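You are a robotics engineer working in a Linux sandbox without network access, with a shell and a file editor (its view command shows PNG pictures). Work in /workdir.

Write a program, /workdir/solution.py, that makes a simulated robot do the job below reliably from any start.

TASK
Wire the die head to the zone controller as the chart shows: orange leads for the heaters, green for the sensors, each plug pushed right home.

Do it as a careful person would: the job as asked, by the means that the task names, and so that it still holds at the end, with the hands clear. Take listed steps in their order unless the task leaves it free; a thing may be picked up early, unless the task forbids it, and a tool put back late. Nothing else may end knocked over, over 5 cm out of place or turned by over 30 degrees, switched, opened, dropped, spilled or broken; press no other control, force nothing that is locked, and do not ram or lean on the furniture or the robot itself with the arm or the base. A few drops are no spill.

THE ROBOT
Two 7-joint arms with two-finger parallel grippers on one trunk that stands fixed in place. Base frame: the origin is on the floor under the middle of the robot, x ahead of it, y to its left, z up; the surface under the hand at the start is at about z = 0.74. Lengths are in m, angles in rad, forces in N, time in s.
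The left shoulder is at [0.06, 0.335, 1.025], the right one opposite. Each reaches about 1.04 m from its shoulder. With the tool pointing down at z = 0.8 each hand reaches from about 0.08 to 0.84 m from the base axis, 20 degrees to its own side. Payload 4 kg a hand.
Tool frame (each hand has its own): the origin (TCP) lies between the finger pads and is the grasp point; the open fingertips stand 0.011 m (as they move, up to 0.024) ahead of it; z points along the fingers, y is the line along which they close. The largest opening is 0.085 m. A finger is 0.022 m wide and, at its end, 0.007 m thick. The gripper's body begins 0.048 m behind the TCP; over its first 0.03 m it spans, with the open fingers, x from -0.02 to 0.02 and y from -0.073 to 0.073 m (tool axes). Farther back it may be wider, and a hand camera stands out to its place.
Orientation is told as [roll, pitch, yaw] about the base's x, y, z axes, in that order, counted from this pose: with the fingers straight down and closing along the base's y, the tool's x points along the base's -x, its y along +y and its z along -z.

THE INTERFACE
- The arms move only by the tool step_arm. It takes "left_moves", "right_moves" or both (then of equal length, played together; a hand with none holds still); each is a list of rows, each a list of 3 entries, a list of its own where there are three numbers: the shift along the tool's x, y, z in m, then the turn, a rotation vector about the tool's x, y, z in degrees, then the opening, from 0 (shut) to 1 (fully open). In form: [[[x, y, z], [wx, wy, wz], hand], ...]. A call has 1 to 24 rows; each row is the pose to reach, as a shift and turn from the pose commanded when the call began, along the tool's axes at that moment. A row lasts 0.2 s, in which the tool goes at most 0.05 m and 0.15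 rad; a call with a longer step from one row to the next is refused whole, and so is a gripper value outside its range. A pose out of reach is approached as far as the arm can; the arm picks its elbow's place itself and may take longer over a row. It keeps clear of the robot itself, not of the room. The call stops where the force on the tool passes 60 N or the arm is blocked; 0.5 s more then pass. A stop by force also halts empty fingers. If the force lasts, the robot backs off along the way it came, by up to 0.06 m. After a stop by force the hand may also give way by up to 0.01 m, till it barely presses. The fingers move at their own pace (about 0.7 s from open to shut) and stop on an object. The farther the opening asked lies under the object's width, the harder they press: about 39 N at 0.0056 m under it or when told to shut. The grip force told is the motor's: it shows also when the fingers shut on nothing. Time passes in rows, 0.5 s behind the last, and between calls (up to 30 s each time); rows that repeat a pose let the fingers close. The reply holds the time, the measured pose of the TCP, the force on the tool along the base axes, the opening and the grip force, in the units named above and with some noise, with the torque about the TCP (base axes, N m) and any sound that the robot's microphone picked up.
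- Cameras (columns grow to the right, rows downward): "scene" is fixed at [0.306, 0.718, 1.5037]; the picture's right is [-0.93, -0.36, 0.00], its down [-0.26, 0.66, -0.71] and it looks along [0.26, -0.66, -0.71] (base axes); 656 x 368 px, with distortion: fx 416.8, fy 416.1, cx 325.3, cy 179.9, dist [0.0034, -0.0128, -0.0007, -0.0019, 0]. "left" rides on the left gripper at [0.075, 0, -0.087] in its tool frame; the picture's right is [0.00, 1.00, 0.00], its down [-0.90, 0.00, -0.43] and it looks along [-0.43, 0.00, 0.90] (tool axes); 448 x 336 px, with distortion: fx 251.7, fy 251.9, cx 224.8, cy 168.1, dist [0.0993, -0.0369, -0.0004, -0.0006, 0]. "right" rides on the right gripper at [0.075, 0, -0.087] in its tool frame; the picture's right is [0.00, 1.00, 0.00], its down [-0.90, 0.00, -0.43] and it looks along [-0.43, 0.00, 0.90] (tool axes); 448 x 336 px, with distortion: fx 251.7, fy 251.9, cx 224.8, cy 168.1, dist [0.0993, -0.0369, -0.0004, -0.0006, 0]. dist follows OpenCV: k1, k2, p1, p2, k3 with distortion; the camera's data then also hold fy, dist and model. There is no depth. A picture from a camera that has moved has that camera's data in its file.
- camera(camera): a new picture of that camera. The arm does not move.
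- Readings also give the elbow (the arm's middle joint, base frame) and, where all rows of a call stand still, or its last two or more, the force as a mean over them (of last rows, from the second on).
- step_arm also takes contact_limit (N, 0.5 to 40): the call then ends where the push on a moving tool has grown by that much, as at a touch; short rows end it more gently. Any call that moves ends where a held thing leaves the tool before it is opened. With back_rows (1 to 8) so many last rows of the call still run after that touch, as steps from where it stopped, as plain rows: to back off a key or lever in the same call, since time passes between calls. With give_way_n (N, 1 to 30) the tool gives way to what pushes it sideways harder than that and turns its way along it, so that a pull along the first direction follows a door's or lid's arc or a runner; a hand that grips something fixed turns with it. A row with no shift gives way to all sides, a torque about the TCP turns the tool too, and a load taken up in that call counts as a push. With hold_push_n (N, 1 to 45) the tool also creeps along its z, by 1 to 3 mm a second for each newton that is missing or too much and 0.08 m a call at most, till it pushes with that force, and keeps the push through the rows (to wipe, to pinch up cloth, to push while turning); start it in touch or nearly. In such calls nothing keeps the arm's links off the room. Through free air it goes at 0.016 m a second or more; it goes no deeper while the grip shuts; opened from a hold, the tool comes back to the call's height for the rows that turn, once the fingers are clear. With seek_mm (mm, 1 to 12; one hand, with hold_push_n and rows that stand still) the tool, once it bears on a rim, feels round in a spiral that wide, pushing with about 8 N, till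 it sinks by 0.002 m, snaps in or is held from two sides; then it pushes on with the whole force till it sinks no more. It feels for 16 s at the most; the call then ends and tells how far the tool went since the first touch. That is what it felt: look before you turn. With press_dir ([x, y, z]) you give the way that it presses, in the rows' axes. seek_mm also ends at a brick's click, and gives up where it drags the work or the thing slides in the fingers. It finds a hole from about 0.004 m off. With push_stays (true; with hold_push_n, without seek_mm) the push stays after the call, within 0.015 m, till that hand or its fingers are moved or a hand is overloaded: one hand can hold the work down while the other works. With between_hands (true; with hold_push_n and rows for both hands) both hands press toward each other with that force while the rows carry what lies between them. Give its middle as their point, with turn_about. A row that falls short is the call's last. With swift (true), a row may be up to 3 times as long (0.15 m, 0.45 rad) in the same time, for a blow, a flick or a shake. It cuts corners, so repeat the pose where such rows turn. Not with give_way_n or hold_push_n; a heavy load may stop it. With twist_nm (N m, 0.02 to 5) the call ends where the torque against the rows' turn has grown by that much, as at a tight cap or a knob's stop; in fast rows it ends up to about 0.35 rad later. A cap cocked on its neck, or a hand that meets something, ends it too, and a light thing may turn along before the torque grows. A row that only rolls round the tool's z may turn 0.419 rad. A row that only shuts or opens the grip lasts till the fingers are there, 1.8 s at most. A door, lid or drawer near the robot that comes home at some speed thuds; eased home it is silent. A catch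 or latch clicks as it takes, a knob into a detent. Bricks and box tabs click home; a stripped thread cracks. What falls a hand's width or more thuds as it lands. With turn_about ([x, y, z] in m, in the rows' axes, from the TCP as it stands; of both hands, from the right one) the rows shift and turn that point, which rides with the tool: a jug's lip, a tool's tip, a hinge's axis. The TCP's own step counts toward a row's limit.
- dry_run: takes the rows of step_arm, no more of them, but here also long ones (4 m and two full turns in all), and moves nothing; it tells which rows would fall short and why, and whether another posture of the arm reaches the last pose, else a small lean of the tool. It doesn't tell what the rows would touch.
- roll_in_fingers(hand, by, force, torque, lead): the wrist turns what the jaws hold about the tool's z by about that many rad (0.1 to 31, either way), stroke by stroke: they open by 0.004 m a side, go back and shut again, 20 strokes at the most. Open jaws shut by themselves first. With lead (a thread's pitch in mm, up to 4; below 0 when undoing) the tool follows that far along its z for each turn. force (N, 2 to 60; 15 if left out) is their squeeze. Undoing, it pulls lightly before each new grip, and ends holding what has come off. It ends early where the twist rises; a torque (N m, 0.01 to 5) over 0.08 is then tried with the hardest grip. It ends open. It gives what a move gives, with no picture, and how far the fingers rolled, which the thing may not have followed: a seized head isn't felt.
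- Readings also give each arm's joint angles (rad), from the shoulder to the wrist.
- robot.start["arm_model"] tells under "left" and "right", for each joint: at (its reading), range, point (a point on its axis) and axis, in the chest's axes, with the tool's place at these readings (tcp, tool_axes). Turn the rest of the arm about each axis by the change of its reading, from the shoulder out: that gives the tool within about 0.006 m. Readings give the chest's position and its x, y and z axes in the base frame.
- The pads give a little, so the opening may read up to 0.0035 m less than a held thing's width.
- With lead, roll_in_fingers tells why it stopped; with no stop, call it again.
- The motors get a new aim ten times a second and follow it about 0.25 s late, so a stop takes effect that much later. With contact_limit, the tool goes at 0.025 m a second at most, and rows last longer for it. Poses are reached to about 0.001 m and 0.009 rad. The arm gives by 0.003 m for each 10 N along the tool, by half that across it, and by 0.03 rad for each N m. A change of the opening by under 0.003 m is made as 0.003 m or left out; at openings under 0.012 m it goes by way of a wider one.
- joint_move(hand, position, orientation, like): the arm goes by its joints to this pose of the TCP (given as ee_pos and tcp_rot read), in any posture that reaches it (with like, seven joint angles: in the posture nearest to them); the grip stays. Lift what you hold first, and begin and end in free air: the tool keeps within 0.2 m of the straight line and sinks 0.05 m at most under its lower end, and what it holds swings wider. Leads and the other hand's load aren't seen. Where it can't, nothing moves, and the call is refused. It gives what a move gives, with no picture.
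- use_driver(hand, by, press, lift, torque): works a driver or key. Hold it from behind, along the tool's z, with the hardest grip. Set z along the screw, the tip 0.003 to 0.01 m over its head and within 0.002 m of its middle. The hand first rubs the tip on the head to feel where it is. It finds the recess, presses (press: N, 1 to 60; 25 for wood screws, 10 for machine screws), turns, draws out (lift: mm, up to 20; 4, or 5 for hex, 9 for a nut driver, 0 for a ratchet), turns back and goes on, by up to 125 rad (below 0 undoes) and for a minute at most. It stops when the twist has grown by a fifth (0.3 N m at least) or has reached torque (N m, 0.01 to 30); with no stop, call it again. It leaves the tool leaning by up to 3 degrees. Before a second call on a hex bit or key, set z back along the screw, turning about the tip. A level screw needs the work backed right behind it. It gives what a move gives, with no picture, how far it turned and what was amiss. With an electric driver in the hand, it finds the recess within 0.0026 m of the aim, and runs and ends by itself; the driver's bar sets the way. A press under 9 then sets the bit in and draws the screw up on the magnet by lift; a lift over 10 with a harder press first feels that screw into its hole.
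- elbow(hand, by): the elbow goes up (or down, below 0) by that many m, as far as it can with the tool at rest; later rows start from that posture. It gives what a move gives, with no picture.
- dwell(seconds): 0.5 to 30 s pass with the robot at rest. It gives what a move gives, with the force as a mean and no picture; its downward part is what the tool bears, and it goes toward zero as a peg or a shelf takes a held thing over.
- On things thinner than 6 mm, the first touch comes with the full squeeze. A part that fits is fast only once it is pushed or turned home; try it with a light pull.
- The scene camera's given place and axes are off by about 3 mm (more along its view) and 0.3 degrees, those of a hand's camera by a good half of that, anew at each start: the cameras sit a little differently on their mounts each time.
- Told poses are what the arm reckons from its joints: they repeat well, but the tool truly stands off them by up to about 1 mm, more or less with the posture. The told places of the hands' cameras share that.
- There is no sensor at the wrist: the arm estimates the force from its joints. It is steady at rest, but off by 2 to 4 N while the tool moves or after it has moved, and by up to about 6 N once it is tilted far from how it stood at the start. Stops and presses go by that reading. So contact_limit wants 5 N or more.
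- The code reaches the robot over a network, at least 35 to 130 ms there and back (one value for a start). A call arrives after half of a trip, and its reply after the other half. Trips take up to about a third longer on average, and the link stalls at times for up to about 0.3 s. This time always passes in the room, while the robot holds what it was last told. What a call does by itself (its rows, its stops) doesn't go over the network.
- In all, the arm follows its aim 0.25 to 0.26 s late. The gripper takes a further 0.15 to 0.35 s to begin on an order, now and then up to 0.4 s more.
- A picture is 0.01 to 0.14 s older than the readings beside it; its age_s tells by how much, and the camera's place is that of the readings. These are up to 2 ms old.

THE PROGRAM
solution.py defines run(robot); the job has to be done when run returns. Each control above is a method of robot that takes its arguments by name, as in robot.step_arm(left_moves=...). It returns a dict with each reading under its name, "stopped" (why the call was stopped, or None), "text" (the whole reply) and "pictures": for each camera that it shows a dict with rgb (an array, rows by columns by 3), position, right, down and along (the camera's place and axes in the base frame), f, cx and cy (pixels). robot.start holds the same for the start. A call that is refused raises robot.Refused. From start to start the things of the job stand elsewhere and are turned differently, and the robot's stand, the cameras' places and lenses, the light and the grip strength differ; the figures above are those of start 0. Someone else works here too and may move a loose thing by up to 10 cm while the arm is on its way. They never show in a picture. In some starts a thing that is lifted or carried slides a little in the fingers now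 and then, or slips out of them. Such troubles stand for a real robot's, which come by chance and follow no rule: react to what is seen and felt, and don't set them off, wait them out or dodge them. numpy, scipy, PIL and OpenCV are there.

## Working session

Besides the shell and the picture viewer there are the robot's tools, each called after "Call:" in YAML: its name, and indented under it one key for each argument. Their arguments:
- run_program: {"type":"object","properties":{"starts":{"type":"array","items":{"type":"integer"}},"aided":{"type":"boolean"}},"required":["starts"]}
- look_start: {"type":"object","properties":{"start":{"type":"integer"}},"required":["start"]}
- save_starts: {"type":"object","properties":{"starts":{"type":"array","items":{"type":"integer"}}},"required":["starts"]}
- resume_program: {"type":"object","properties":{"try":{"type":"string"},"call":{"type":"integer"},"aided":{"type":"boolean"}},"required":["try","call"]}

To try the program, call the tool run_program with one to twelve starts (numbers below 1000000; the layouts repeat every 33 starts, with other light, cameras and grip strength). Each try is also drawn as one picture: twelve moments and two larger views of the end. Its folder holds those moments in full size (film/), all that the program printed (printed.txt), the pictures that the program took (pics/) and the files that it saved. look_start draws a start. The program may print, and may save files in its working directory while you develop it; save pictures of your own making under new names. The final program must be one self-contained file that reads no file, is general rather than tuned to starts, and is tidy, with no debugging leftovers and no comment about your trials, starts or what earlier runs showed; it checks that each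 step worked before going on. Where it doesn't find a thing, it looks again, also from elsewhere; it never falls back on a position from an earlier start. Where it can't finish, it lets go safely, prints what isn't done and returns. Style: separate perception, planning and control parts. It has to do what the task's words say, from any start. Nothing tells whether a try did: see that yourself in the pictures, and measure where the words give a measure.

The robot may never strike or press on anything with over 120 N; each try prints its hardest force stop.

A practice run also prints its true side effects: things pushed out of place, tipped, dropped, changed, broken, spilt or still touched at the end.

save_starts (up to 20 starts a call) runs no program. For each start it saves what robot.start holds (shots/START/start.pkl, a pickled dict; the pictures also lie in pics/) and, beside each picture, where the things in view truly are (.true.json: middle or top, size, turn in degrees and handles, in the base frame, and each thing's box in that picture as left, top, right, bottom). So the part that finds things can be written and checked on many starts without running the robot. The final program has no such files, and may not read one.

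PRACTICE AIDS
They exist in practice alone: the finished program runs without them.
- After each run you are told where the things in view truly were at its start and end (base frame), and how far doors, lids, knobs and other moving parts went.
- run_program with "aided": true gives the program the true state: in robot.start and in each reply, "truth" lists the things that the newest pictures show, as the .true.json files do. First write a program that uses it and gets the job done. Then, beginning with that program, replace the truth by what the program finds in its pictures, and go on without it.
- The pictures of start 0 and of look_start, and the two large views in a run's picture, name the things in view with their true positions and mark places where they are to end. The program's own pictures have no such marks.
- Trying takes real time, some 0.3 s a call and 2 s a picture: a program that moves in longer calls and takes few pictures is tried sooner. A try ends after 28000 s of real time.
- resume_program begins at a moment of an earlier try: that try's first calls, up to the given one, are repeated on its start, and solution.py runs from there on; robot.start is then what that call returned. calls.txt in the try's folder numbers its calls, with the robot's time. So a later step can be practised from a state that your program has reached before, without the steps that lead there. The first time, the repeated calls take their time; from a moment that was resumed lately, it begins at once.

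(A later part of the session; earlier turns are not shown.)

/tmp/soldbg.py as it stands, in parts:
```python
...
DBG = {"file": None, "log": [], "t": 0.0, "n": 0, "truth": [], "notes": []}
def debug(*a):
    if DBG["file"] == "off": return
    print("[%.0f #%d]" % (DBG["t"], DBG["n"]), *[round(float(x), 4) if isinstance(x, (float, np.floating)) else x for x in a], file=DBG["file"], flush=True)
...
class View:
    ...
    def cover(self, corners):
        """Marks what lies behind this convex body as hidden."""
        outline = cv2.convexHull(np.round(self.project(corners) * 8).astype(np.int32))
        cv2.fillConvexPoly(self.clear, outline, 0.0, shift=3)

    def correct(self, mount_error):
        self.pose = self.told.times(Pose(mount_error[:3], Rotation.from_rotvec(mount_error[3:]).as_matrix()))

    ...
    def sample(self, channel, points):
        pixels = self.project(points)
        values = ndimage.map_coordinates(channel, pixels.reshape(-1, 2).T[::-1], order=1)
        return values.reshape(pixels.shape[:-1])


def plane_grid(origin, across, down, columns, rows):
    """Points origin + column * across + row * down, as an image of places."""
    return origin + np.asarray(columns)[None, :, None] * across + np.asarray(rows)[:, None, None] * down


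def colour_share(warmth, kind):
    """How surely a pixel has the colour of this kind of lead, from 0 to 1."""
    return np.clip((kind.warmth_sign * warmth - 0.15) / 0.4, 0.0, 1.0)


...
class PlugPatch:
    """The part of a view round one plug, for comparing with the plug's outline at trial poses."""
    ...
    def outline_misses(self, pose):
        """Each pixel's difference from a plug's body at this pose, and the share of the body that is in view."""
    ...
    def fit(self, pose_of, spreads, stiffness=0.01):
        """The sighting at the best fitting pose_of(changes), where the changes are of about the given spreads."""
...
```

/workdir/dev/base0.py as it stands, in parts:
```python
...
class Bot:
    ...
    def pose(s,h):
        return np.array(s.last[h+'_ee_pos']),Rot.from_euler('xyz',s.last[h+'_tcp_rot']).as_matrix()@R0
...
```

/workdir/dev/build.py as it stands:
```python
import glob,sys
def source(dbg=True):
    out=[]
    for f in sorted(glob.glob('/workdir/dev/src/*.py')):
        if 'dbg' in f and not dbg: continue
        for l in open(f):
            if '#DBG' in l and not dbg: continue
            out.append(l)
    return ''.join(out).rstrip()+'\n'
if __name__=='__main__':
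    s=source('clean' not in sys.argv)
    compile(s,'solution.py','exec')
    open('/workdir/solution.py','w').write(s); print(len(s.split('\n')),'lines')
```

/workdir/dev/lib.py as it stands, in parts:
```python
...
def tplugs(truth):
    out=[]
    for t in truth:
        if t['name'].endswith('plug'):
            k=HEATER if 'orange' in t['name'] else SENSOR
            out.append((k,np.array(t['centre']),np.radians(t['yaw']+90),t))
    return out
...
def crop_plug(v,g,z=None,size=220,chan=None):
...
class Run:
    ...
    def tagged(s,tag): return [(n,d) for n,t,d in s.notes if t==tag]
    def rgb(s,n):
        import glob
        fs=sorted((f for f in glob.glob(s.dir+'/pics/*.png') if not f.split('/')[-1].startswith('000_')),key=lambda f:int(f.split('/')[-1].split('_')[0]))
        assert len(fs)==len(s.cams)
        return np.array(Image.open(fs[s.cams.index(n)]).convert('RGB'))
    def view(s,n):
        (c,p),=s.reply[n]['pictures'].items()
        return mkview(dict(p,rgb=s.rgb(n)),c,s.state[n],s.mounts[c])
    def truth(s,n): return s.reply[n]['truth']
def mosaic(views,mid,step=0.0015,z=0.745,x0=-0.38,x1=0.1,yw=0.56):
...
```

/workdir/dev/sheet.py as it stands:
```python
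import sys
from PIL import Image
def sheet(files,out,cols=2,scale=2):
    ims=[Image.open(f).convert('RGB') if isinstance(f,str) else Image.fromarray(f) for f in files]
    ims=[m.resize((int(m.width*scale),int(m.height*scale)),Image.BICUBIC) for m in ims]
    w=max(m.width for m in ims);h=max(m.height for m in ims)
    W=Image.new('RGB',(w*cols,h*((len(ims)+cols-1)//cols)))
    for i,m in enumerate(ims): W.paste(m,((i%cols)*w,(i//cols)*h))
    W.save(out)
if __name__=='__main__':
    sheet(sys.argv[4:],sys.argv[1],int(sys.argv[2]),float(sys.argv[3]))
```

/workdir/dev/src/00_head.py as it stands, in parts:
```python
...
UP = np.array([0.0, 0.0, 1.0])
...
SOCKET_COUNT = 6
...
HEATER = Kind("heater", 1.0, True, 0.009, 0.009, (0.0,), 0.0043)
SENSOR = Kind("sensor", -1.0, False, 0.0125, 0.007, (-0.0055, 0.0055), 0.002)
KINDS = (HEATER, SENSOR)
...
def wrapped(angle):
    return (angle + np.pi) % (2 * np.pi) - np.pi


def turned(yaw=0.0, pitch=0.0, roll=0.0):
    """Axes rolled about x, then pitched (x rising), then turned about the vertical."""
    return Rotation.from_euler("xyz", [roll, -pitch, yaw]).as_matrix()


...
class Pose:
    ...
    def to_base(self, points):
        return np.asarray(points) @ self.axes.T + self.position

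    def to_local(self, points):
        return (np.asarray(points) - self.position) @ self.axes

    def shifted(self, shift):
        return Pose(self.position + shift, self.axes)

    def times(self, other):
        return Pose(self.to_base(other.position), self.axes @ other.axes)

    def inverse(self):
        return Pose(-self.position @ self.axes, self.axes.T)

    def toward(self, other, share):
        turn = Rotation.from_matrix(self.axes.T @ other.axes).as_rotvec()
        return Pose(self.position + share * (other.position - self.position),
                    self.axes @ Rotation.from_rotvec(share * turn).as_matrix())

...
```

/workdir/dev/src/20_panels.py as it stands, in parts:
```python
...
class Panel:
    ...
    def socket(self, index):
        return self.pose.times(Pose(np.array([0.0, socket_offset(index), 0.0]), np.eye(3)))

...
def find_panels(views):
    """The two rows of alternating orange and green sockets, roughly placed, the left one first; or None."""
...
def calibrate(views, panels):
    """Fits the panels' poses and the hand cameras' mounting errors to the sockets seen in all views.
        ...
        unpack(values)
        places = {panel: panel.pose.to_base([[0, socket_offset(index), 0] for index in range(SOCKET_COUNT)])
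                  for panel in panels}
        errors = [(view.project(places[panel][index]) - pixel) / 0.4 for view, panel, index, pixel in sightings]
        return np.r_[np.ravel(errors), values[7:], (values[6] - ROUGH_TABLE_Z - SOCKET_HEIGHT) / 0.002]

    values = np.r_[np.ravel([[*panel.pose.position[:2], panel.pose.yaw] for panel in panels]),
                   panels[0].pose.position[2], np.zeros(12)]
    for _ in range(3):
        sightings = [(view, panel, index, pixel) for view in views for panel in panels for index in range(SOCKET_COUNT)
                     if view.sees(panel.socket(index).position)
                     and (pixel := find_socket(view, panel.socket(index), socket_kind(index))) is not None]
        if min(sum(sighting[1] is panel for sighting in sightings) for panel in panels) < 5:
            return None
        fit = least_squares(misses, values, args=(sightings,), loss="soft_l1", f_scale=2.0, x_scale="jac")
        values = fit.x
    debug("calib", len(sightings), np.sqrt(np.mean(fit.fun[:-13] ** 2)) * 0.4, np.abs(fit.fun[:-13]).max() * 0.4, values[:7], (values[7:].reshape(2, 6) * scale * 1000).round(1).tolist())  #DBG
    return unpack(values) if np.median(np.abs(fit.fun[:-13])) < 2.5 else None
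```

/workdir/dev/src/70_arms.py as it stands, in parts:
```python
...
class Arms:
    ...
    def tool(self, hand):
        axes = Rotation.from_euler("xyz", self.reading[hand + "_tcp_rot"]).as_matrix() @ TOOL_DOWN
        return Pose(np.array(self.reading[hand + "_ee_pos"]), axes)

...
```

```bash
cd /workdir && cat > /tmp/ch.py <<'E'
import sys; sys.path.insert(0,'/workdir/dev')
from lib import *
ims=[]
for s in [2,4,6,9,14,19]:
    r=Run('008_start%d'%s)
    n=r.tagged('chart')[0][0]
    ims.append(r.rgb(n)[::-1,::-1])
Image.fromarray(np.vstack([np.hstack(ims[:3]),np.hstack(ims[3:])])).save('v/a.png')
r=Run('008_start2'); n=r.tagged('chart')[0][0]
for t in r.truth(n): print({k:v for k,v in t.items() if k!='box'})
E
python3 /tmp/ch.py; cat /tmp/mos.py
```

```text
{'name': 'orange heater lead', 'centre': [0.474, 0.328, 0.743], 'corners': [[0.605, 0.313, 0.749], [0.586, 0.397, 0.749], [0.375, 0.337, 0.742], [0.39, 0.278, 0.742]], 'top_z': 0.749}
{'name': 'orange heater plug', 'centre': [0.608, 0.402, 0.749], 'size': [0.018, 0.018, 0.05], 'yaw': -77.0, 'tilt': 90, 'foot_top_z': [0.739, 0.759]}
{'name': 'orange heater plug', 'centre': [0.627, 0.318, 0.749], 'size': [0.018, 0.018, 0.05], 'yaw': -77.0, 'tilt': 90, 'foot_top_z': [0.74, 0.758]}
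{'name': 'green sensor lead', 'centre': [0.433, 0.175, 0.743], 'corners': [[0.557, 0.129, 0.747], [0.559, 0.215, 0.747], [0.34, 0.209, 0.742], [0.344, 0.144, 0.742]], 'top_z': 0.747}
{'name': 'green sensor plug', 'centre': [0.582, 0.215, 0.747], 'size': [0.025, 0.014, 0.051], 'yaw': -91.0, 'tilt': 90, 'foot_top_z': [0.74, 0.754]}
{'name': 'green sensor plug', 'centre': [0.58, 0.129, 0.747], 'size': [0.025, 0.014, 0.051], 'yaw': -91.0, 'tilt': 90, 'foot_top_z': [0.74, 0.754]}
{'name': 'orange heater lead', 'centre': [0.435, 0.055, 0.743], 'corners': [[0.564, 0.082, 0.749], [0.342, 0.095, 0.742], [0.343, 0.033, 0.742], [0.553, -0.004, 0.749]], 'top_z': 0.749}
{'name': 'orange heater plug', 'centre': [0.587, 0.079, 0.749], 'size': [0.018, 0.018, 0.05], 'yaw': -97.0, 'tilt': 90, 'foot_top_z': [0.739, 0.759]}
{'name': 'orange heater plug', 'centre': [0.576, -0.007, 0.749], 'size': [0.018, 0.018, 0.05], 'yaw': -97.0, 'tilt': 90, 'foot_top_z': [0.74, 0.758]}
{'name': 'green sensor lead', 'centre': [0.417, -0.168, 0.743], 'corners': [[0.549, -0.171, 0.747], [0.522, -0.089, 0.747], [0.318, -0.166, 0.742], [0.338, -0.224, 0.742]], 'top_z': 0.747}
{'name': 'green sensor plug', 'centre': [0.545, -0.082, 0.747], 'size': [0.025, 0.014, 0.051], 'yaw': -72.0, 'tilt': 90, 'foot_top_z': [0.74, 0.754]}
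{'name': 'green sensor plug', 'centre': [0.571, -0.164, 0.747], 'size': [0.025, 0.014, 0.051], 'yaw': -72.0, 'tilt': 90, 'foot_top_z': [0.74, 0.754]}
{'name': 'orange heater lead', 'centre': [0.424, -0.275, 0.743], 'corners': [[0.551, -0.31, 0.749], [0.545, -0.223, 0.749], [0.328, -0.25, 0.742], [0.334, -0.31, 0.742]], 'top_z': 0.749}
{'name': 'orange heater plug', 'centre': [0.568, -0.222, 0.749], 'size': [0.018, 0.018, 0.05], 'yaw': -86.0, 'tilt': 90, 'foot_top_z': [0.739, 0.759]}
{'name': 'orange heater plug', 'centre': [0.574, -0.308, 0.749], 'size': [0.018, 0.018, 0.05], 'yaw': -86.0, 'tilt': 90, 'foot_top_z': [0.74, 0.758]}
{'name': 'green sensor lead', 'centre': [0.489, -0.474, 0.743], 'corners': [[0.62, -0.463, 0.747], [0.586, -0.384, 0.747], [0.391, -0.483, 0.742], [0.417, -0.538, 0.742]], 'top_z': 0.747}
import sys; sys.path.insert(0,'/workdir/dev')
from lib import *
R=Run(sys.argv[1]); mid=R.panels[0].pose.toward(R.panels[1].pose,.5).position
ims=[]
for n,d in R.tagged('survey'):
    if d[0]==0:
        im=mosaic([R.view(n-1),R.view(n)],mid,0.0019,x0=-0.3,x1=0.06,yw=0.5); cv2.putText(im,str(n),(3,14),0,.5,(255,255,0)); ims.append(im)
sheet(ims,'/workdir/v/a.png',3,1)
```

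View /workdir/v/a.png

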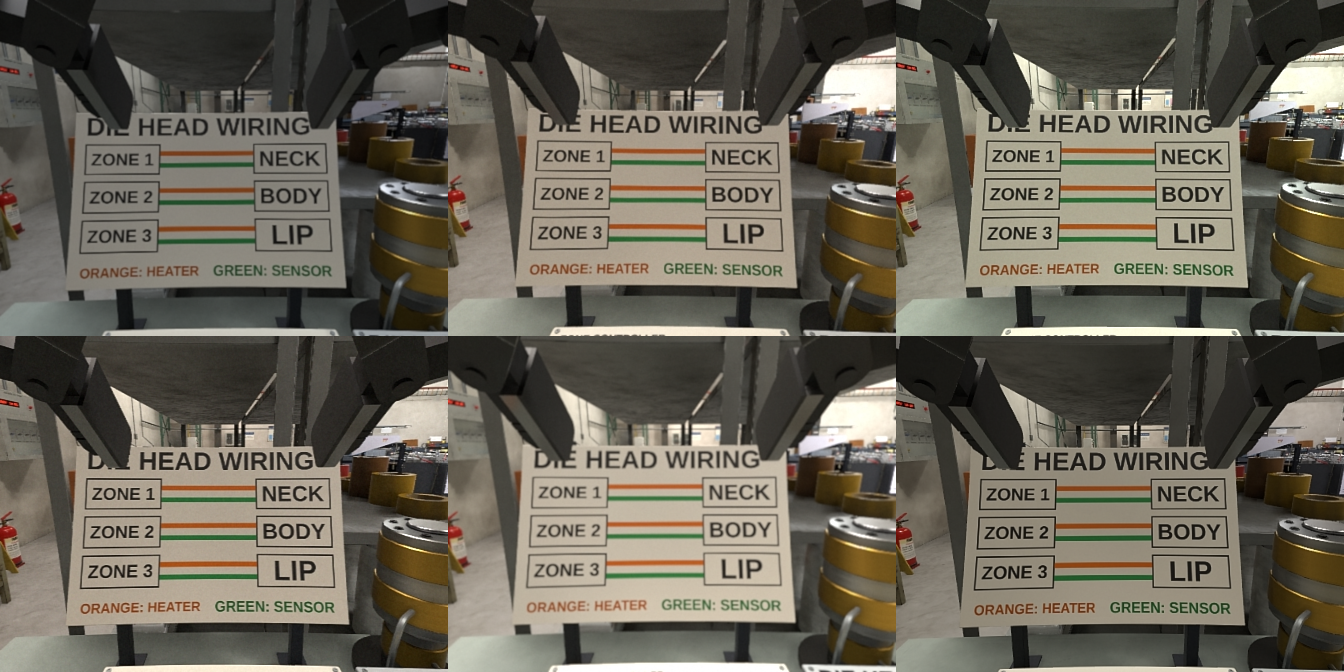

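```bash
cd /workdir && cat > /tmp/ch.py <<'E'
import sys; sys.path.insert(0,'/workdir/dev')
from lib import *
rows=[]
for s in [2,14,19]:
    r=Run('008_start%d'%s)
    n=r.tagged('chart')[0][0]
    v=r.view(n); c=r.panels[0].pose
    g=plane_grid(c.to_base([0.2,0,0]),-c.axes[:,1],-UP,np.arange(-0.25,0.25,0.001),np.arange(-0.45,-0.1,0.001))
    a=np.dstack([v.sample(v.rgb[...,k],g) for k in range(3)])
    L=[]
    for p,n in zip(r.panels,r.cams[2:4]):
        v=r.view(n);c=p.pose
        g=plane_grid(c.position,-c.axes[:,1],-UP,np.arange(-0.16,0.16,0.0005),np.arange(-0.075,0.0125,0.0005))
        L.append(np.dstack([v.sample(v.rgb[...,k],g) for k in range(3)])[:175])
    rows.append(np.hstack([a[:350],np.vstack(L)]))
Image.fromarray(np.vstack(rows).astype(np.uint8)).save('v/a.png')
E
python3 /tmp/ch.py
```

```text
(no output)
```

View /workdir/v/a.png

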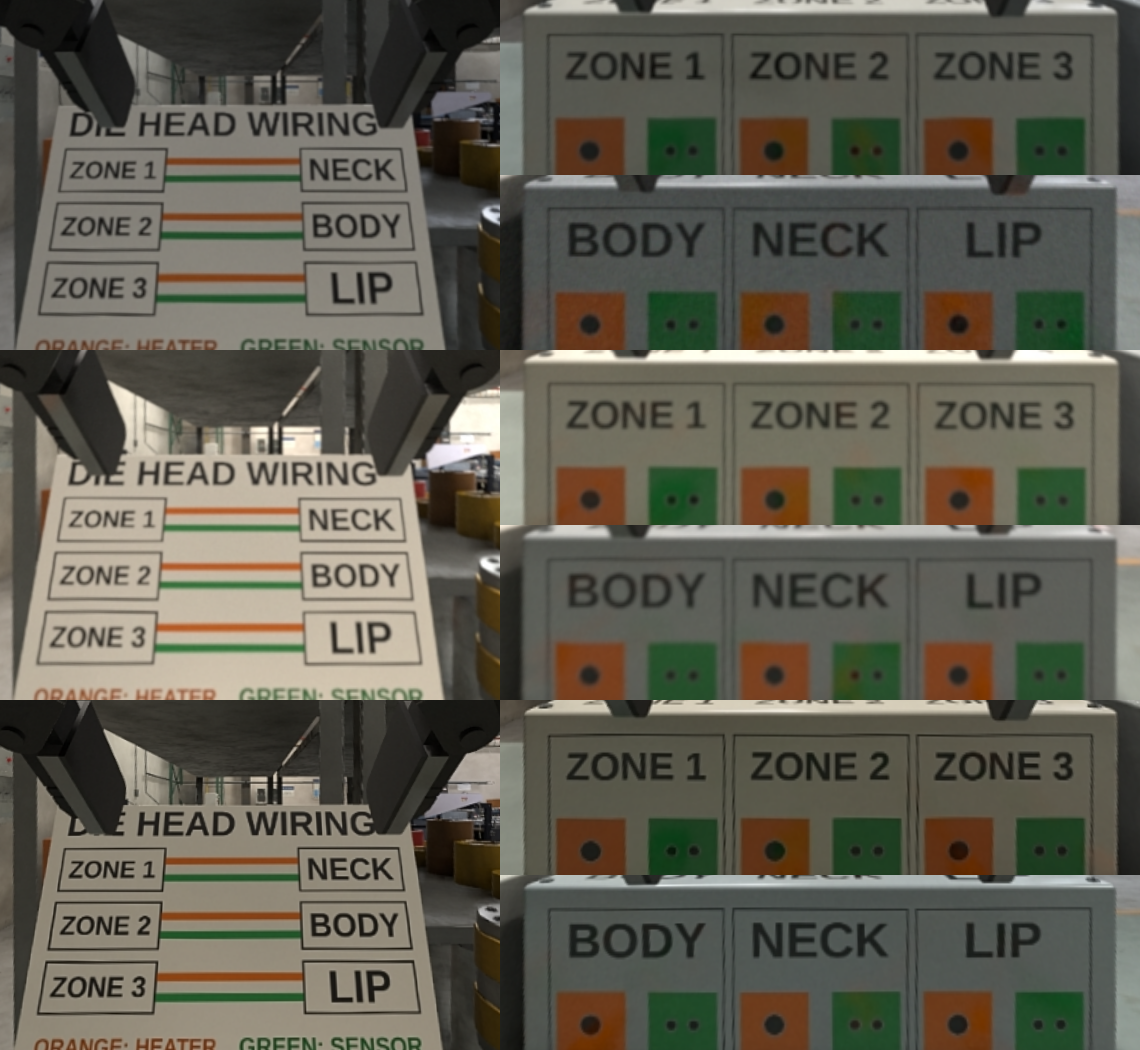

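```bash
cd /workdir && cat > dev/src/25_chart.py <<'E'
# ----------------------------------------------------------------------------------------------------------------------
# Perception: the chart
# ----------------------------------------------------------------------------------------------------------------------

def panel_labels(view, panel):
    """The word over each pair of sockets, as a grey picture cut to its ink."""
    labels = []
    for index in range(0, SOCKET_COUNT, 2):
        middle = panel.socket(index).toward(panel.socket(index + 1), 0.5)
        grid = plane_grid(middle.position, -middle.axes[:, 1], -UP,
                          np.arange(-0.04, 0.04, 0.0005), np.arange(-0.055, -0.028, 0.0005))
        grey = view.sample(view.grey, grid).astype(np.float32)
        left, top, width, height = cv2.boundingRect((grey < np.percentile(grey, [5, 80]).mean()).astype(np.uint8))
        labels.append(grey[max(top - 2, 0):top + height + 2, max(left - 2, 0):left + width + 2])
    return labels


def chart_rows(view, controller):
    """For each pair of an orange and a green bar on the chart, grey pictures of what is written at its two ends."""
    board = controller.pose.times(Pose(np.array([0.2, 0.0, 0.23]), turned(pitch=-0.26)))
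    grid = plane_grid(board.position, -board.axes[:, 1], -board.axes[:, 2],
                      np.arange(-0.35, 0.35, 0.001), np.arange(-0.25, 0.2, 0.001))
    grey, warmth = view.sample(view.grey, grid).astype(np.float32), view.sample(view.warmth, grid)
    bars = {}
    for kind in KINDS:
        mask = cv2.morphologyEx((colour_share(warmth, kind) > 0.4).astype(np.uint8), cv2.MORPH_OPEN, np.ones((1, 41)))
        bars[kind] = [np.array([left, left + width, top + height / 2])
                      for left, top, width, height, _ in cv2.connectedComponentsWithStats(mask)[2][1:]
                      if width > 70 and height < 0.15 * width]
    rows = []
    for orange, green in itertools.product(bars[HEATER], bars[SENSOR]):
        left, right, level = (orange + green) / 2
        length = right - left
        if np.abs(orange - green).max() < 0.17 * length:
            rows.append([cv2.getRectSubPix(grey, (int(0.9 * length), int(0.36 * length)), (column, level))
                         for column in (left - 0.42 * length, right + 0.42 * length)])
    return rows


def word_likeness(label, cell):
    """How well a label's word matches what is written in a cell of the chart, at any size; 1 at best."""
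    best = 0.0
    for share, stretch in itertools.product(np.arange(0.28, 0.7, 0.015), (0.9, 0.95, 1.0, 1.05, 1.1)):
        height = round(share * cell.shape[0])
        width = round(stretch * share * cell.shape[0] * label.shape[1] / label.shape[0])
        if 4 < width <= cell.shape[1]:
            pattern = cv2.resize(label, (width, height), interpolation=cv2.INTER_AREA)
            best = max(best, cv2.matchTemplate(cell, pattern, cv2.TM_CCOEFF_NORMED).max())
    return best


def read_chart(chart_view, label_views, panels):
    """The chart's rows as (pair of sockets on the left panel, pair on the right one); None if it is not legible."""
    rows = chart_rows(chart_view, panels[0])
    if len(rows) != SOCKET_COUNT // 2:
        return None
    columns = []
    for view, panel, cells in zip(label_views, panels, zip(*rows)):
        likeness = np.array([[word_likeness(label, cell) for label in panel_labels(view, panel)] for cell in cells])
        matched = {order: likeness[range(len(rows)), order] for order in itertools.permutations(range(len(rows)))}
        best, second = sorted(matched, key=lambda order: -matched[order].sum())[:2]
        debug("chart", best, matched[best], matched[best].sum() - matched[second].sum())  #DBG
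        if matched[best].min() < 0.7 or matched[best].sum() - matched[second].sum() < 0.025:
            return None
        columns.append(best)
    return list(zip(*columns))


E
cat > /tmp/ch.py <<'E'
import sys; sys.path.insert(0,'/workdir/dev')
from lib import *
import time
for s in [2,3,4,5,6,7,8,9,13,14,18,19]:
    r=Run('008_start%d'%s)
    n=r.tagged('chart')[0][0]
    V=[r.view(k) for k in [n]+r.cams[2:4]]
    t=time.time()
    print(s,read_chart(V[0],V[1:],r.panels),round(time.time()-t,2))
E
python3 /tmp/ch.py
```

```text
[0 #0] chart (0, 1, 2) [0.9284 0.9682 0.97  ] 0.0987
[0 #0] chart (1, 0, 2) [0.9603 0.9626 0.9839] 0.9504
2 [(0, 1), (1, 0), (2, 2)] 0.63
[0 #0] chart (0, 1, 2) [0.9502 0.9474 0.9454] 0.0757
[0 #0] chart (1, 0, 2) [0.9722 0.9598 0.9748] 0.9092
3 [(0, 1), (1, 0), (2, 2)] 0.62
[0 #0] chart (0, 1, 2) [0.9484 0.9474 0.9725] 0.0936
[0 #0] chart (1, 0, 2) [0.9553 0.9505 0.9809] 0.9037
4 [(0, 1), (1, 0), (2, 2)] 0.63
[0 #0] chart (0, 1, 2) [0.9348 0.967  0.9442] 0.0938
[0 #0] chart (1, 0, 2) [0.9641 0.9627 0.98  ] 0.9372
5 [(0, 1), (1, 0), (2, 2)] 0.61
[0 #0] chart (0, 1, 2) [0.934  0.9323 0.9397] 0.0724
[0 #0] chart (1, 0, 2) [0.9678 0.9751 0.9699] 0.9344
6 [(0, 1), (1, 0), (2, 2)] 0.61
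[0 #0] chart (0, 1, 2) [0.9491 0.9632 0.959 ] 0.0874
[0 #0] chart (1, 0, 2) [0.9772 0.9715 0.9816] 0.9594
7 [(0, 1), (1, 0), (2, 2)] 0.6
[0 #0] chart (0, 1, 2) [0.9759 0.9695 0.9461] 0.0854
[0 #0] chart (1, 0, 2) [0.9629 0.9591 0.9639] 0.9169
8 [(0, 1), (1, 0), (2, 2)] 0.59
[0 #0] chart (0, 1, 2) [0.9372 0.9546 0.9597] 0.0795
[0 #0] chart (1, 0, 2) [0.9804 0.9614 0.9731] 0.9233
9 [(0, 1), (1, 0), (2, 2)] 0.6
[0 #0] chart (0, 1, 2) [0.9597 0.9465 0.9576] 0.0551
[0 #0] chart (1, 0, 2) [0.9564 0.954  0.9753] 0.9342
13 [(0, 1), (1, 0), (2, 2)] 0.63
[0 #0] chart (0, 1, 2) [0.9586 0.9586 0.9596] 0.0598
[0 #0] chart (1, 0, 2) [0.9708 0.9843 0.9791] 0.9612
14 [(0, 1), (1, 0), (2, 2)] 0.61
[0 #0] chart (0, 1, 2) [0.9317 0.9572 0.9457] 0.0748
[0 #0] chart (1, 0, 2) [0.9433 0.9648 0.9733] 0.9014
18 [(0, 1), (1, 0), (2, 2)] 0.59
[0 #0] chart (0, 1, 2) [0.9418 0.9669 0.9463] 0.1018
[0 #0] chart (1, 0, 2) [0.9566 0.9621 0.9747] 0.9202
19 [(0, 1), (1, 0), (2, 2)] 0.62
```

```bash
cd /workdir && sed -i 's/< 0.025:$/< 0.015:/' dev/src/25_chart.py && sed -i 's/loss="soft_l1", f_scale=2.0, x_scale="jac"/loss=loss, f_scale=2.0, x_scale="jac"/; s/    for _ in range(3):\n        sightings/XX/' dev/src/20_panels.py && python3 - <<'E'
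import re
p='/workdir/dev/src/20_panels.py'; s=open(p).read()
s=s.replace('''    for _ in range(3):
        sightings''','''    for loss in ("soft_l1", "cauchy", "cauchy"):
        sightings''')
open(p,'w').write(s)
E
cat > /tmp/cal.py <<'E'
import sys; sys.path.insert(0,'/workdir/dev')
from lib import *
ims=[]
for s in [2,3,4,5,6,7,8,9,13,14,18,19]:
    r=Run('008_start%d'%s)
    if s in (2,5,8,18):
        V=[r.view(k) for k in r.cams[:10]]
        for v in V: v.correct(np.zeros(6))
        P=find_panels(V[:2]); calibrate(V,P)
    mid=r.panels[0].pose.toward(r.panels[1].pose,.5).position
    im=mosaic([r.view(n) for n in r.cams[-6:]],mid,0.0022,x0=-0.38,x1=0.06,yw=0.56); cv2.putText(im,str(s),(3,14),0,.5,(255,255,0)); ims.append(im)
sheet(ims,'/workdir/v/a.png',3,1)
E
python3 /tmp/cal.py | cut -c1-110
```

```text
[0 #0] calib 60 1.1055 11.8808 [ 0.6659  0.1102  0.0034  0.666  -0.2104 -0.0023  0.7914] [[-1.5, 1.5, -3.7, -0
[0 #0] calib 58 1.2142 12.764 [ 0.665   0.0602 -0.0014  0.6642 -0.2605 -0.0034  0.7915] [[-0.0, 3.8, -1.3, -2.
[0 #0] calib 59 1.1012 11.734 [ 0.6134  0.0589  0.0027  0.6141 -0.2614  0.0016  0.7914] [[1.7, 0.6, 0.9, -0.9,
[0 #0] calib 61 0.1917 0.7337 [ 0.7134  0.2108 -0.0009  0.7125 -0.1092 -0.0009  0.7889] [[0.2, -2.3, -3.1, -5.
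```

View /workdir/v/a.png

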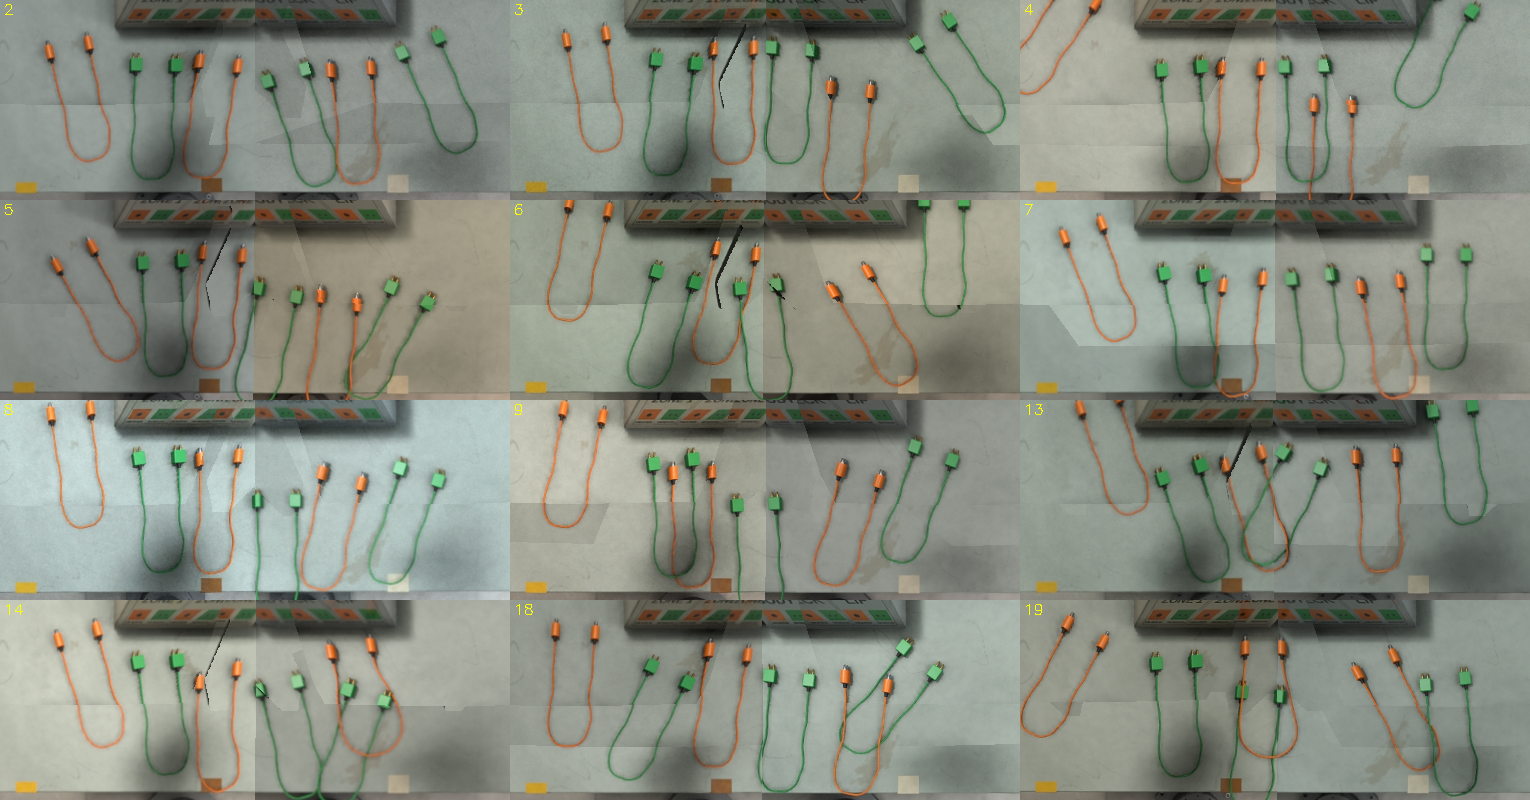

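```bash
cd /workdir && cat > /tmp/held.py <<'E'
import sys; sys.path.insert(0,'/workdir/dev')
from lib import *
def fit_held(view,kind,expected,st):
    patch=PlugPatch(view,kind,expected.position)
    return patch.fit(lambda c: expected.times(Pose(np.array([c[0],0,c[1]]),turned(c[3],c[2]))),np.array([0.005,0.002,0.08,0.04]),st)
ims=[]
for s in [0,1,10,13]:
    r=Run('007_start%d'%s)
    for n,d in r.tagged('held1'):
        kind,held=d[:2]; v=r.view(n); e=v.tool.times(held)
        T=[t for t in tplugs(r.truth(n)) if t[0] is kind]
        t=min(T,key=lambda t:np.linalg.norm(t[1]-e.position))
        tl=e.to_local(t[1])*1000
        f=fit_held(v,kind,e,0.03); l=e.inverse().times(f.pose)
        print(s,n,kind.name,'true',tl.round(1) if abs(tl).max()<30 else None,t[3]['tilt'],round(np.degrees(wrapped(t[2]-e.yaw))),'fit',(l.position*1000).round(1),'pitch %.1f yaw %.1f mis %.2f'%(np.degrees(np.arcsin(l.axes[2,0])),np.degrees(l.yaw),f.misfit))
        if s in(10,13): ims.append(crop_plug(v,f,size=180))
sheet(ims,'/workdir/v/a.png',8,1)
E
python3 /tmp/held.py
```

```text
0 37 heater true [0.8 0.7 0.7] 90 1 fit [-1.6  0.   1.3] pitch -2.1 yaw 0.0 mis 0.23
0 55 heater true [-1.3 -0.7  0.8] 90 0 fit [-0.9  0.   0.7] pitch -1.6 yaw 0.5 mis 0.22
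0 80 sensor true [0.9 0.1 0.7] 90 0 fit [-1.7  0.   1.2] pitch -7.7 yaw 0.4 mis 0.22
0 99 sensor true [ 4.4 -0.7  0.6] 90 -2 fit [-6.6  0.   4.2] pitch -5.0 yaw 0.1 mis 0.27
0 118 heater true [ 0.1 -0.3  0.6] 90 0 fit [-0.9  0.   0.9] pitch -1.2 yaw -0.2 mis 0.21
0 137 heater true [0.8 0.3 0.7] 91 1 fit [-8.2  0.   5.2] pitch 3.7 yaw -2.6 mis 0.31
0 159 sensor true None 90 -3 fit [0.1 0.  0.5] pitch -9.0 yaw -0.0 mis 0.09
0 178 sensor true None 90 1 fit [-3.9 -0.   4.6] pitch -10.1 yaw 0.5 mis 0.30
0 200 sensor true None 90 1 fit [-2.7  0.   1.7] pitch -1.7 yaw 0.4 mis 0.28
0 219 heater true [-1.1 -0.5  0.5] 90 0 fit [-0.5 -0.   0.5] pitch -1.1 yaw -0.5 mis 0.22
0 238 heater true [-0.8 -0.6  0.8] 91 0 fit [-9.   0.   6.1] pitch 2.5 yaw -0.6 mis 0.23
1 37 sensor true [ 0.3  0.3 -0.3] 90 0 fit [0.4 0.  0.4] pitch -8.5 yaw 1.1 mis 0.13
10 37 heater true [ 0.5 -0.3  0.7] 90 -1 fit [-1.9  0.   2.1] pitch -0.7 yaw -0.1 mis 0.15
10 56 heater true [-0.   0.4 -0.2] 91 -1 fit [-3.3 -0.   2.4] pitch -2.1 yaw -0.0 mis 0.23
10 75 sensor true [ 1.5 -1.1  0.1] 90 -1 fit [-1.2  0.   0.8] pitch -9.8 yaw 0.6 mis 0.12
10 97 sensor true [1.1 0.7 0.1] 90 0 fit [-2.1  0.   1.4] pitch -2.7 yaw -0.3 mis 0.35
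10 122 sensor true [1.3 0.6 0.3] 90 0 fit [-12.3   0.    6.8] pitch -7.1 yaw 0.2 mis 0.39
10 144 heater true [ 0.3 -0.4 -0.3] 90 -1 fit [-3.1  0.   2.3] pitch -2.3 yaw -0.0 mis 0.24
10 163 heater true [ 5.6 -0.9 -0.5] 90 -1 fit [-7.3  0.   5.9] pitch -1.8 yaw 0.8 mis 0.35
10 182 sensor true None 91 -2 fit [-1.9 -0.   3. ] pitch -11.1 yaw -0.4 mis 0.12
10 200 sensor true [ 0.9 -0.6 -0.1] 90 0 fit [-4.   0.   2.3] pitch -2.8 yaw 0.2 mis 0.33
10 218 heater true [0.9 0.6 0.4] 91 0 fit [-2.8  0.   2.6] pitch -3.8 yaw 0.2 mis 0.24
10 240 heater true [-0.4  1.1  0.6] 90 1 fit [-10.6   0.    5.8] pitch 2.8 yaw -0.5 mis 0.22
13 36 sensor true [-1.3  0.4 -2.4] 90 0 fit [-1.5  0.   1.5] pitch -9.7 yaw -0.5 mis 0.09
13 54 sensor true [-0.6 -0.8 -0.7] 90 0 fit [-0.3  0.   1.4] pitch -10.0 yaw -0.3 mis 0.09
13 72 heater true [-3.5  0.5 -1.8] 89 0 fit [-8.8  0.   5.7] pitch 3.1 yaw -0.7 mis 0.21
13 90 heater true [-2.3 -1.3 -1.8] 90 0 fit [-1.8  0.   1.9] pitch -3.6 yaw -1.0 mis 0.22
13 109 sensor true [-1.3 -0.1 -2. ] 91 0 fit [-0.3  0.   1.1] pitch -10.6 yaw -0.1 mis 0.09
13 128 sensor true [12.3 -3.   0.7] 90 -7 fit [-9.5  0.   6.1] pitch -1.8 yaw -5.1 mis 0.61
13 153 heater true [-1.8  0.1 -1.1] 90 0 fit [-2.7  0.   2.7] pitch -4.5 yaw -0.2 mis 0.22
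```

View /workdir/v/a.png

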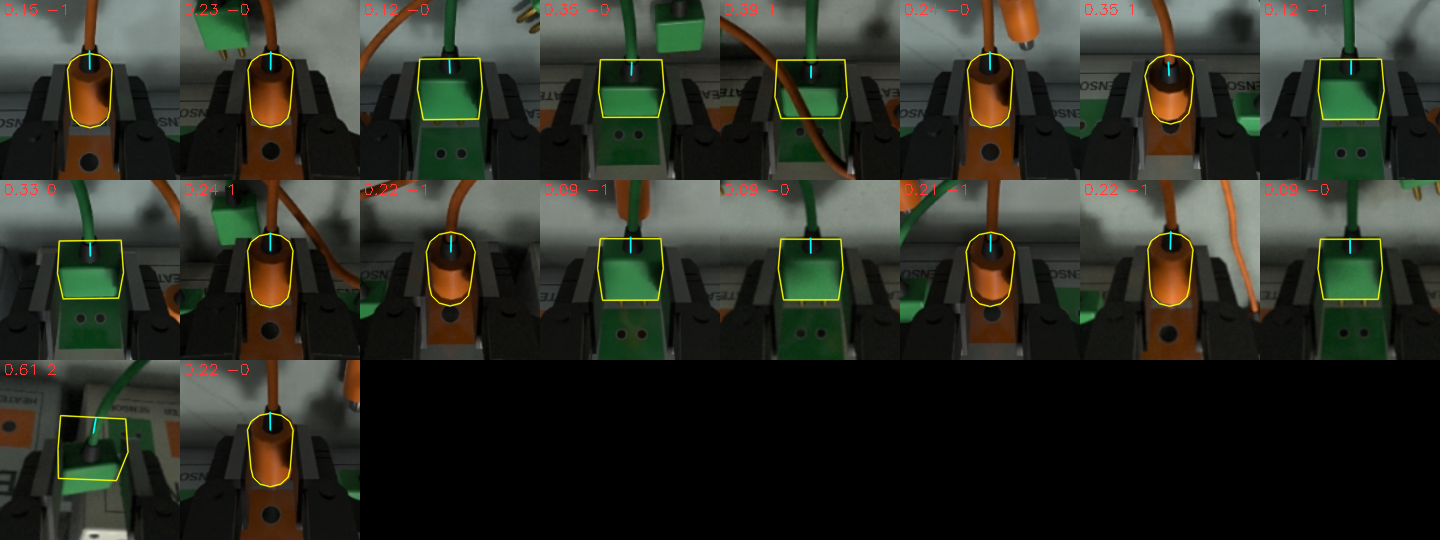

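```bash
cd /workdir && cat > /tmp/held.py <<'E'
import sys; sys.path.insert(0,'/workdir/dev')
from lib import *
def fit_held(view,kind,expected,st):
    patch=PlugPatch(view,kind,expected.position)
    return patch.fit(lambda c: expected.times(Pose(np.array([c[0],0,0]),turned(c[1]))),np.array([0.005,0.05]),st)
ims=[]
for s in [0,10,13]:
    r=Run('007_start%d'%s)
    for n,d in r.tagged('held0'):
        kind,held=d[:2]; v=r.view(n); e=v.tool.times(held)
        T=[t for t in tplugs(r.truth(n)) if t[0] is kind]
        t=min(T,key=lambda t:np.linalg.norm(t[1]-e.position))
        tl=e.to_local(t[1])*1000
        f=fit_held(v,kind,e,0.02); l=e.inverse().times(f.pose)
        print(s,n,kind.name[0],'true',tl.round(1) if abs(tl).max()<30 else None,round(np.degrees(wrapped(t[2]-e.yaw))),'fit %.1f yaw %.1f out %.2f'%(l.position[0]*1000,np.degrees(l.yaw),np.sum(PlugPatch(v,kind,e.position).outline_misses(f.pose)[0]**2)))
        if s in(13,): ims.append(crop_plug(v,f,size=180))
for s in [0,10,13]:
    r=Run('007_start%d'%s)
    for n,d in r.tagged('after'):
        kind,sock,seated=d; v=r.view(n); e=sock.shifted(-kind.half_length*sock.axes[:,0])
        T=[t for t in tplugs(r.truth(n)) if t[0] is kind]
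        t=min(T,key=lambda t:np.linalg.norm(t[1]-e.position))
        tl=e.to_local(t[1])*1000
        v.cover(sock.to_base([(0,y,z) for y in(-.019,.019) for z in (-.018,.018)]))
        patch=PlugPatch(v,kind,e.position)
        f=patch.fit(lambda c: e.shifted(c[0]*e.axes[:,0]),np.array([0.005]));l=e.inverse().times(f.pose)
        print('after',s,n,kind.name[0],seated,'true',tl.round(1) if abs(tl).max()<30 else None,'fit %.1f out %.2f vis %.2f'%(l.position[0]*1000,np.sum(patch.outline_misses(f.pose)[0]**2),patch.outline_misses(f.pose)[1]))
        if s in(13,): ims.append(crop_plug(v,f,size=180))
sheet(ims,'/workdir/v/a.png',7,1)
E
python3 /tmp/held.py
```

```text
0 35 h true [0.6 0.1 0.7] 1 fit 0.0 yaw 0.8 out 0.16
0 53 h true [-1.1 -0.1  0.7] 0 fit -0.1 yaw 0.9 out 0.14
0 78 s true [0.9 0.7 0.7] 1 fit -0.1 yaw 0.3 out 0.10
0 97 s true [ 4.7 -1.1  0.7] -1 fit 4.7 yaw 0.2 out 0.13
0 116 h true [ 1.  -0.2  0.7] 0 fit 0.1 yaw 1.0 out 0.16
0 135 h true [ 0.4 -0.6  0.6] -1 fit -0.1 yaw -0.7 out 0.19
0 157 s true None -28 fit 0.0 yaw 0.4 out 0.11
0 176 s true None 19 fit 7.1 yaw -1.9 out 0.15
0 198 s true None -5 fit 0.2 yaw -0.0 out 0.12
0 217 h true [ 0.  -0.9  0.7] 0 fit 0.0 yaw 0.7 out 0.14
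0 236 h true [-1.1 -0.3  0.7] 0 fit -0.3 yaw -0.3 out 0.18
10 35 h true [ 0.  -0.1  0.1] 0 fit -0.7 yaw -1.0 out 0.16
10 54 h true [-0.5  0.9  0.2] -1 fit -0.5 yaw -0.2 out 0.15
10 73 s true [1.7 0.3 0.2] -1 fit -0.2 yaw -0.1 out 0.11
10 95 s true [-0.1  0.1  0.2] 0 fit -0.4 yaw 1.4 out 0.14
10 120 s true [2.1 0.6 0.2] 0 fit 0.8 yaw 2.2 out 0.14
10 142 h true [ 0.6 -0.4  0.2] -1 fit -0.1 yaw 0.2 out 0.16
10 161 h true [ 5.4 -0.5  0.2] -2 fit 2.7 yaw 0.1 out 0.22
10 180 s true None 32 fit 0.4 yaw 0.1 out 0.12
10 198 s true [ 0.7 -0.2  0.2] 0 fit -0.2 yaw 0.0 out 0.14
10 216 h true [0.3 0.8 0.2] 0 fit -0.1 yaw 0.9 out 0.14
10 238 h true [-0.   1.   0.2] 1 fit -0.8 yaw 0.1 out 0.18
13 34 s true [-0.6  0.4 -1.7] 0 fit 0.1 yaw 0.4 out 0.10
13 52 s true [-0.4 -0.1 -1.7] 1 fit 0.2 yaw -0.9 out 0.10
13 70 h true [-3.   0.1 -1.7] 1 fit -0.3 yaw 0.0 out 0.22
13 88 h true [-2.6 -0.4 -1.7] 0 fit -0.1 yaw 0.3 out 0.14
13 107 s true [-1.5 -1.2 -1.7] 1 fit -0.2 yaw 0.2 out 0.11
13 126 s true [11.8 -3.5  1.3] -8 fit 0.1 yaw 0.3 out 0.36
13 151 h true [-2.4  0.5 -1.7] 0 fit 0.4 yaw 1.1 out 0.17
after 0 42 h True true [ 2.5 -1.2  1.2] fit 1.7 out 0.08 vis 0.53
after 0 61 h True true [ 1.5 -1.2  1.2] fit 1.6 out 0.08 vis 0.52
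after 0 86 s True true [ 2.2 -1.2  0.2] fit 0.7 out 0.06 vis 0.53
after 0 105 s True true [ 1.5 -1.2  0.2] fit 1.8 out 0.07 vis 0.31
after 0 124 h True true [ 3.  -1.2  1.2] fit 1.7 out 0.08 vis 0.53
after 0 143 h True true [-3.5 -2.2  0.2] fit 0.1 out 0.14 vis 0.43
after 0 165 s True true None fit -2.4 out 0.05 vis 0.61
after 0 187 s False true None fit 0.0 out 0.00 vis 0.00
after 0 206 s True true None fit 1.6 out 0.14 vis 0.37
after 0 225 h True true [ 1.5 -1.2  0.2] fit 1.0 out 0.09 vis 0.57
after 0 244 h True true [ 2.  -1.2  0.2] fit 0.3 out 0.13 vis 0.41
after 10 43 h True true [3.1 0.1 0.7] fit 2.2 out 0.08 vis 0.49
after 10 62 h True true [ 2.4  0.4 -0.3] fit 2.3 out 0.08 vis 0.48
after 10 81 s True true [-1.1  0.1 -0.3] fit -2.4 out 0.06 vis 0.59
after 10 103 s True true [-0.7  0.4 -0.3] fit 0.2 out 0.08 vis 0.37
after 10 128 s True true [ 2.4  0.4 -0.3] fit 2.4 out 0.09 vis 0.32
after 10 150 h True true [ 3.5  0.1 -0.3] fit 1.9 out 0.08 vis 0.48
after 10 169 h True true [ 2.3  0.4 -0.3] fit 1.0 out 0.11 vis 0.45
after 10 187 s True true None fit 2.0 out 0.06 vis 0.50
after 10 205 s True true [-2.7  0.4 -1.3] fit -0.2 out 0.10 vis 0.38
after 10 224 h True true [2.4 0.4 0.7] fit 1.8 out 0.11 vis 0.48
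after 10 245 h True true [ 2.7  0.1 -0.3] fit 0.1 out 0.13 vis 0.41
after 13 41 s True true [-4.3 -0.8 -2.2] fit -2.9 out 0.05 vis 0.64
after 13 59 s True true [-3.3 -1.2 -2.2] fit -2.0 out 0.05 vis 0.59
after 13 77 h True true [-0.4 -0.8 -2.2] fit 1.2 out 0.12 vis 0.46
after 13 96 h True true [-0.3 -1.2 -2.2] fit 0.9 out 0.06 vis 0.65
after 13 115 s True true [-0.3 -1.2 -2.2] fit 1.8 out 0.04 vis 0.50
after 13 137 s False true None fit 11.1 out 0.20 vis 0.22
after 13 158 h True true [-0.3 -0.8 -2.2] fit 1.1 out 0.06 vis 0.55
```

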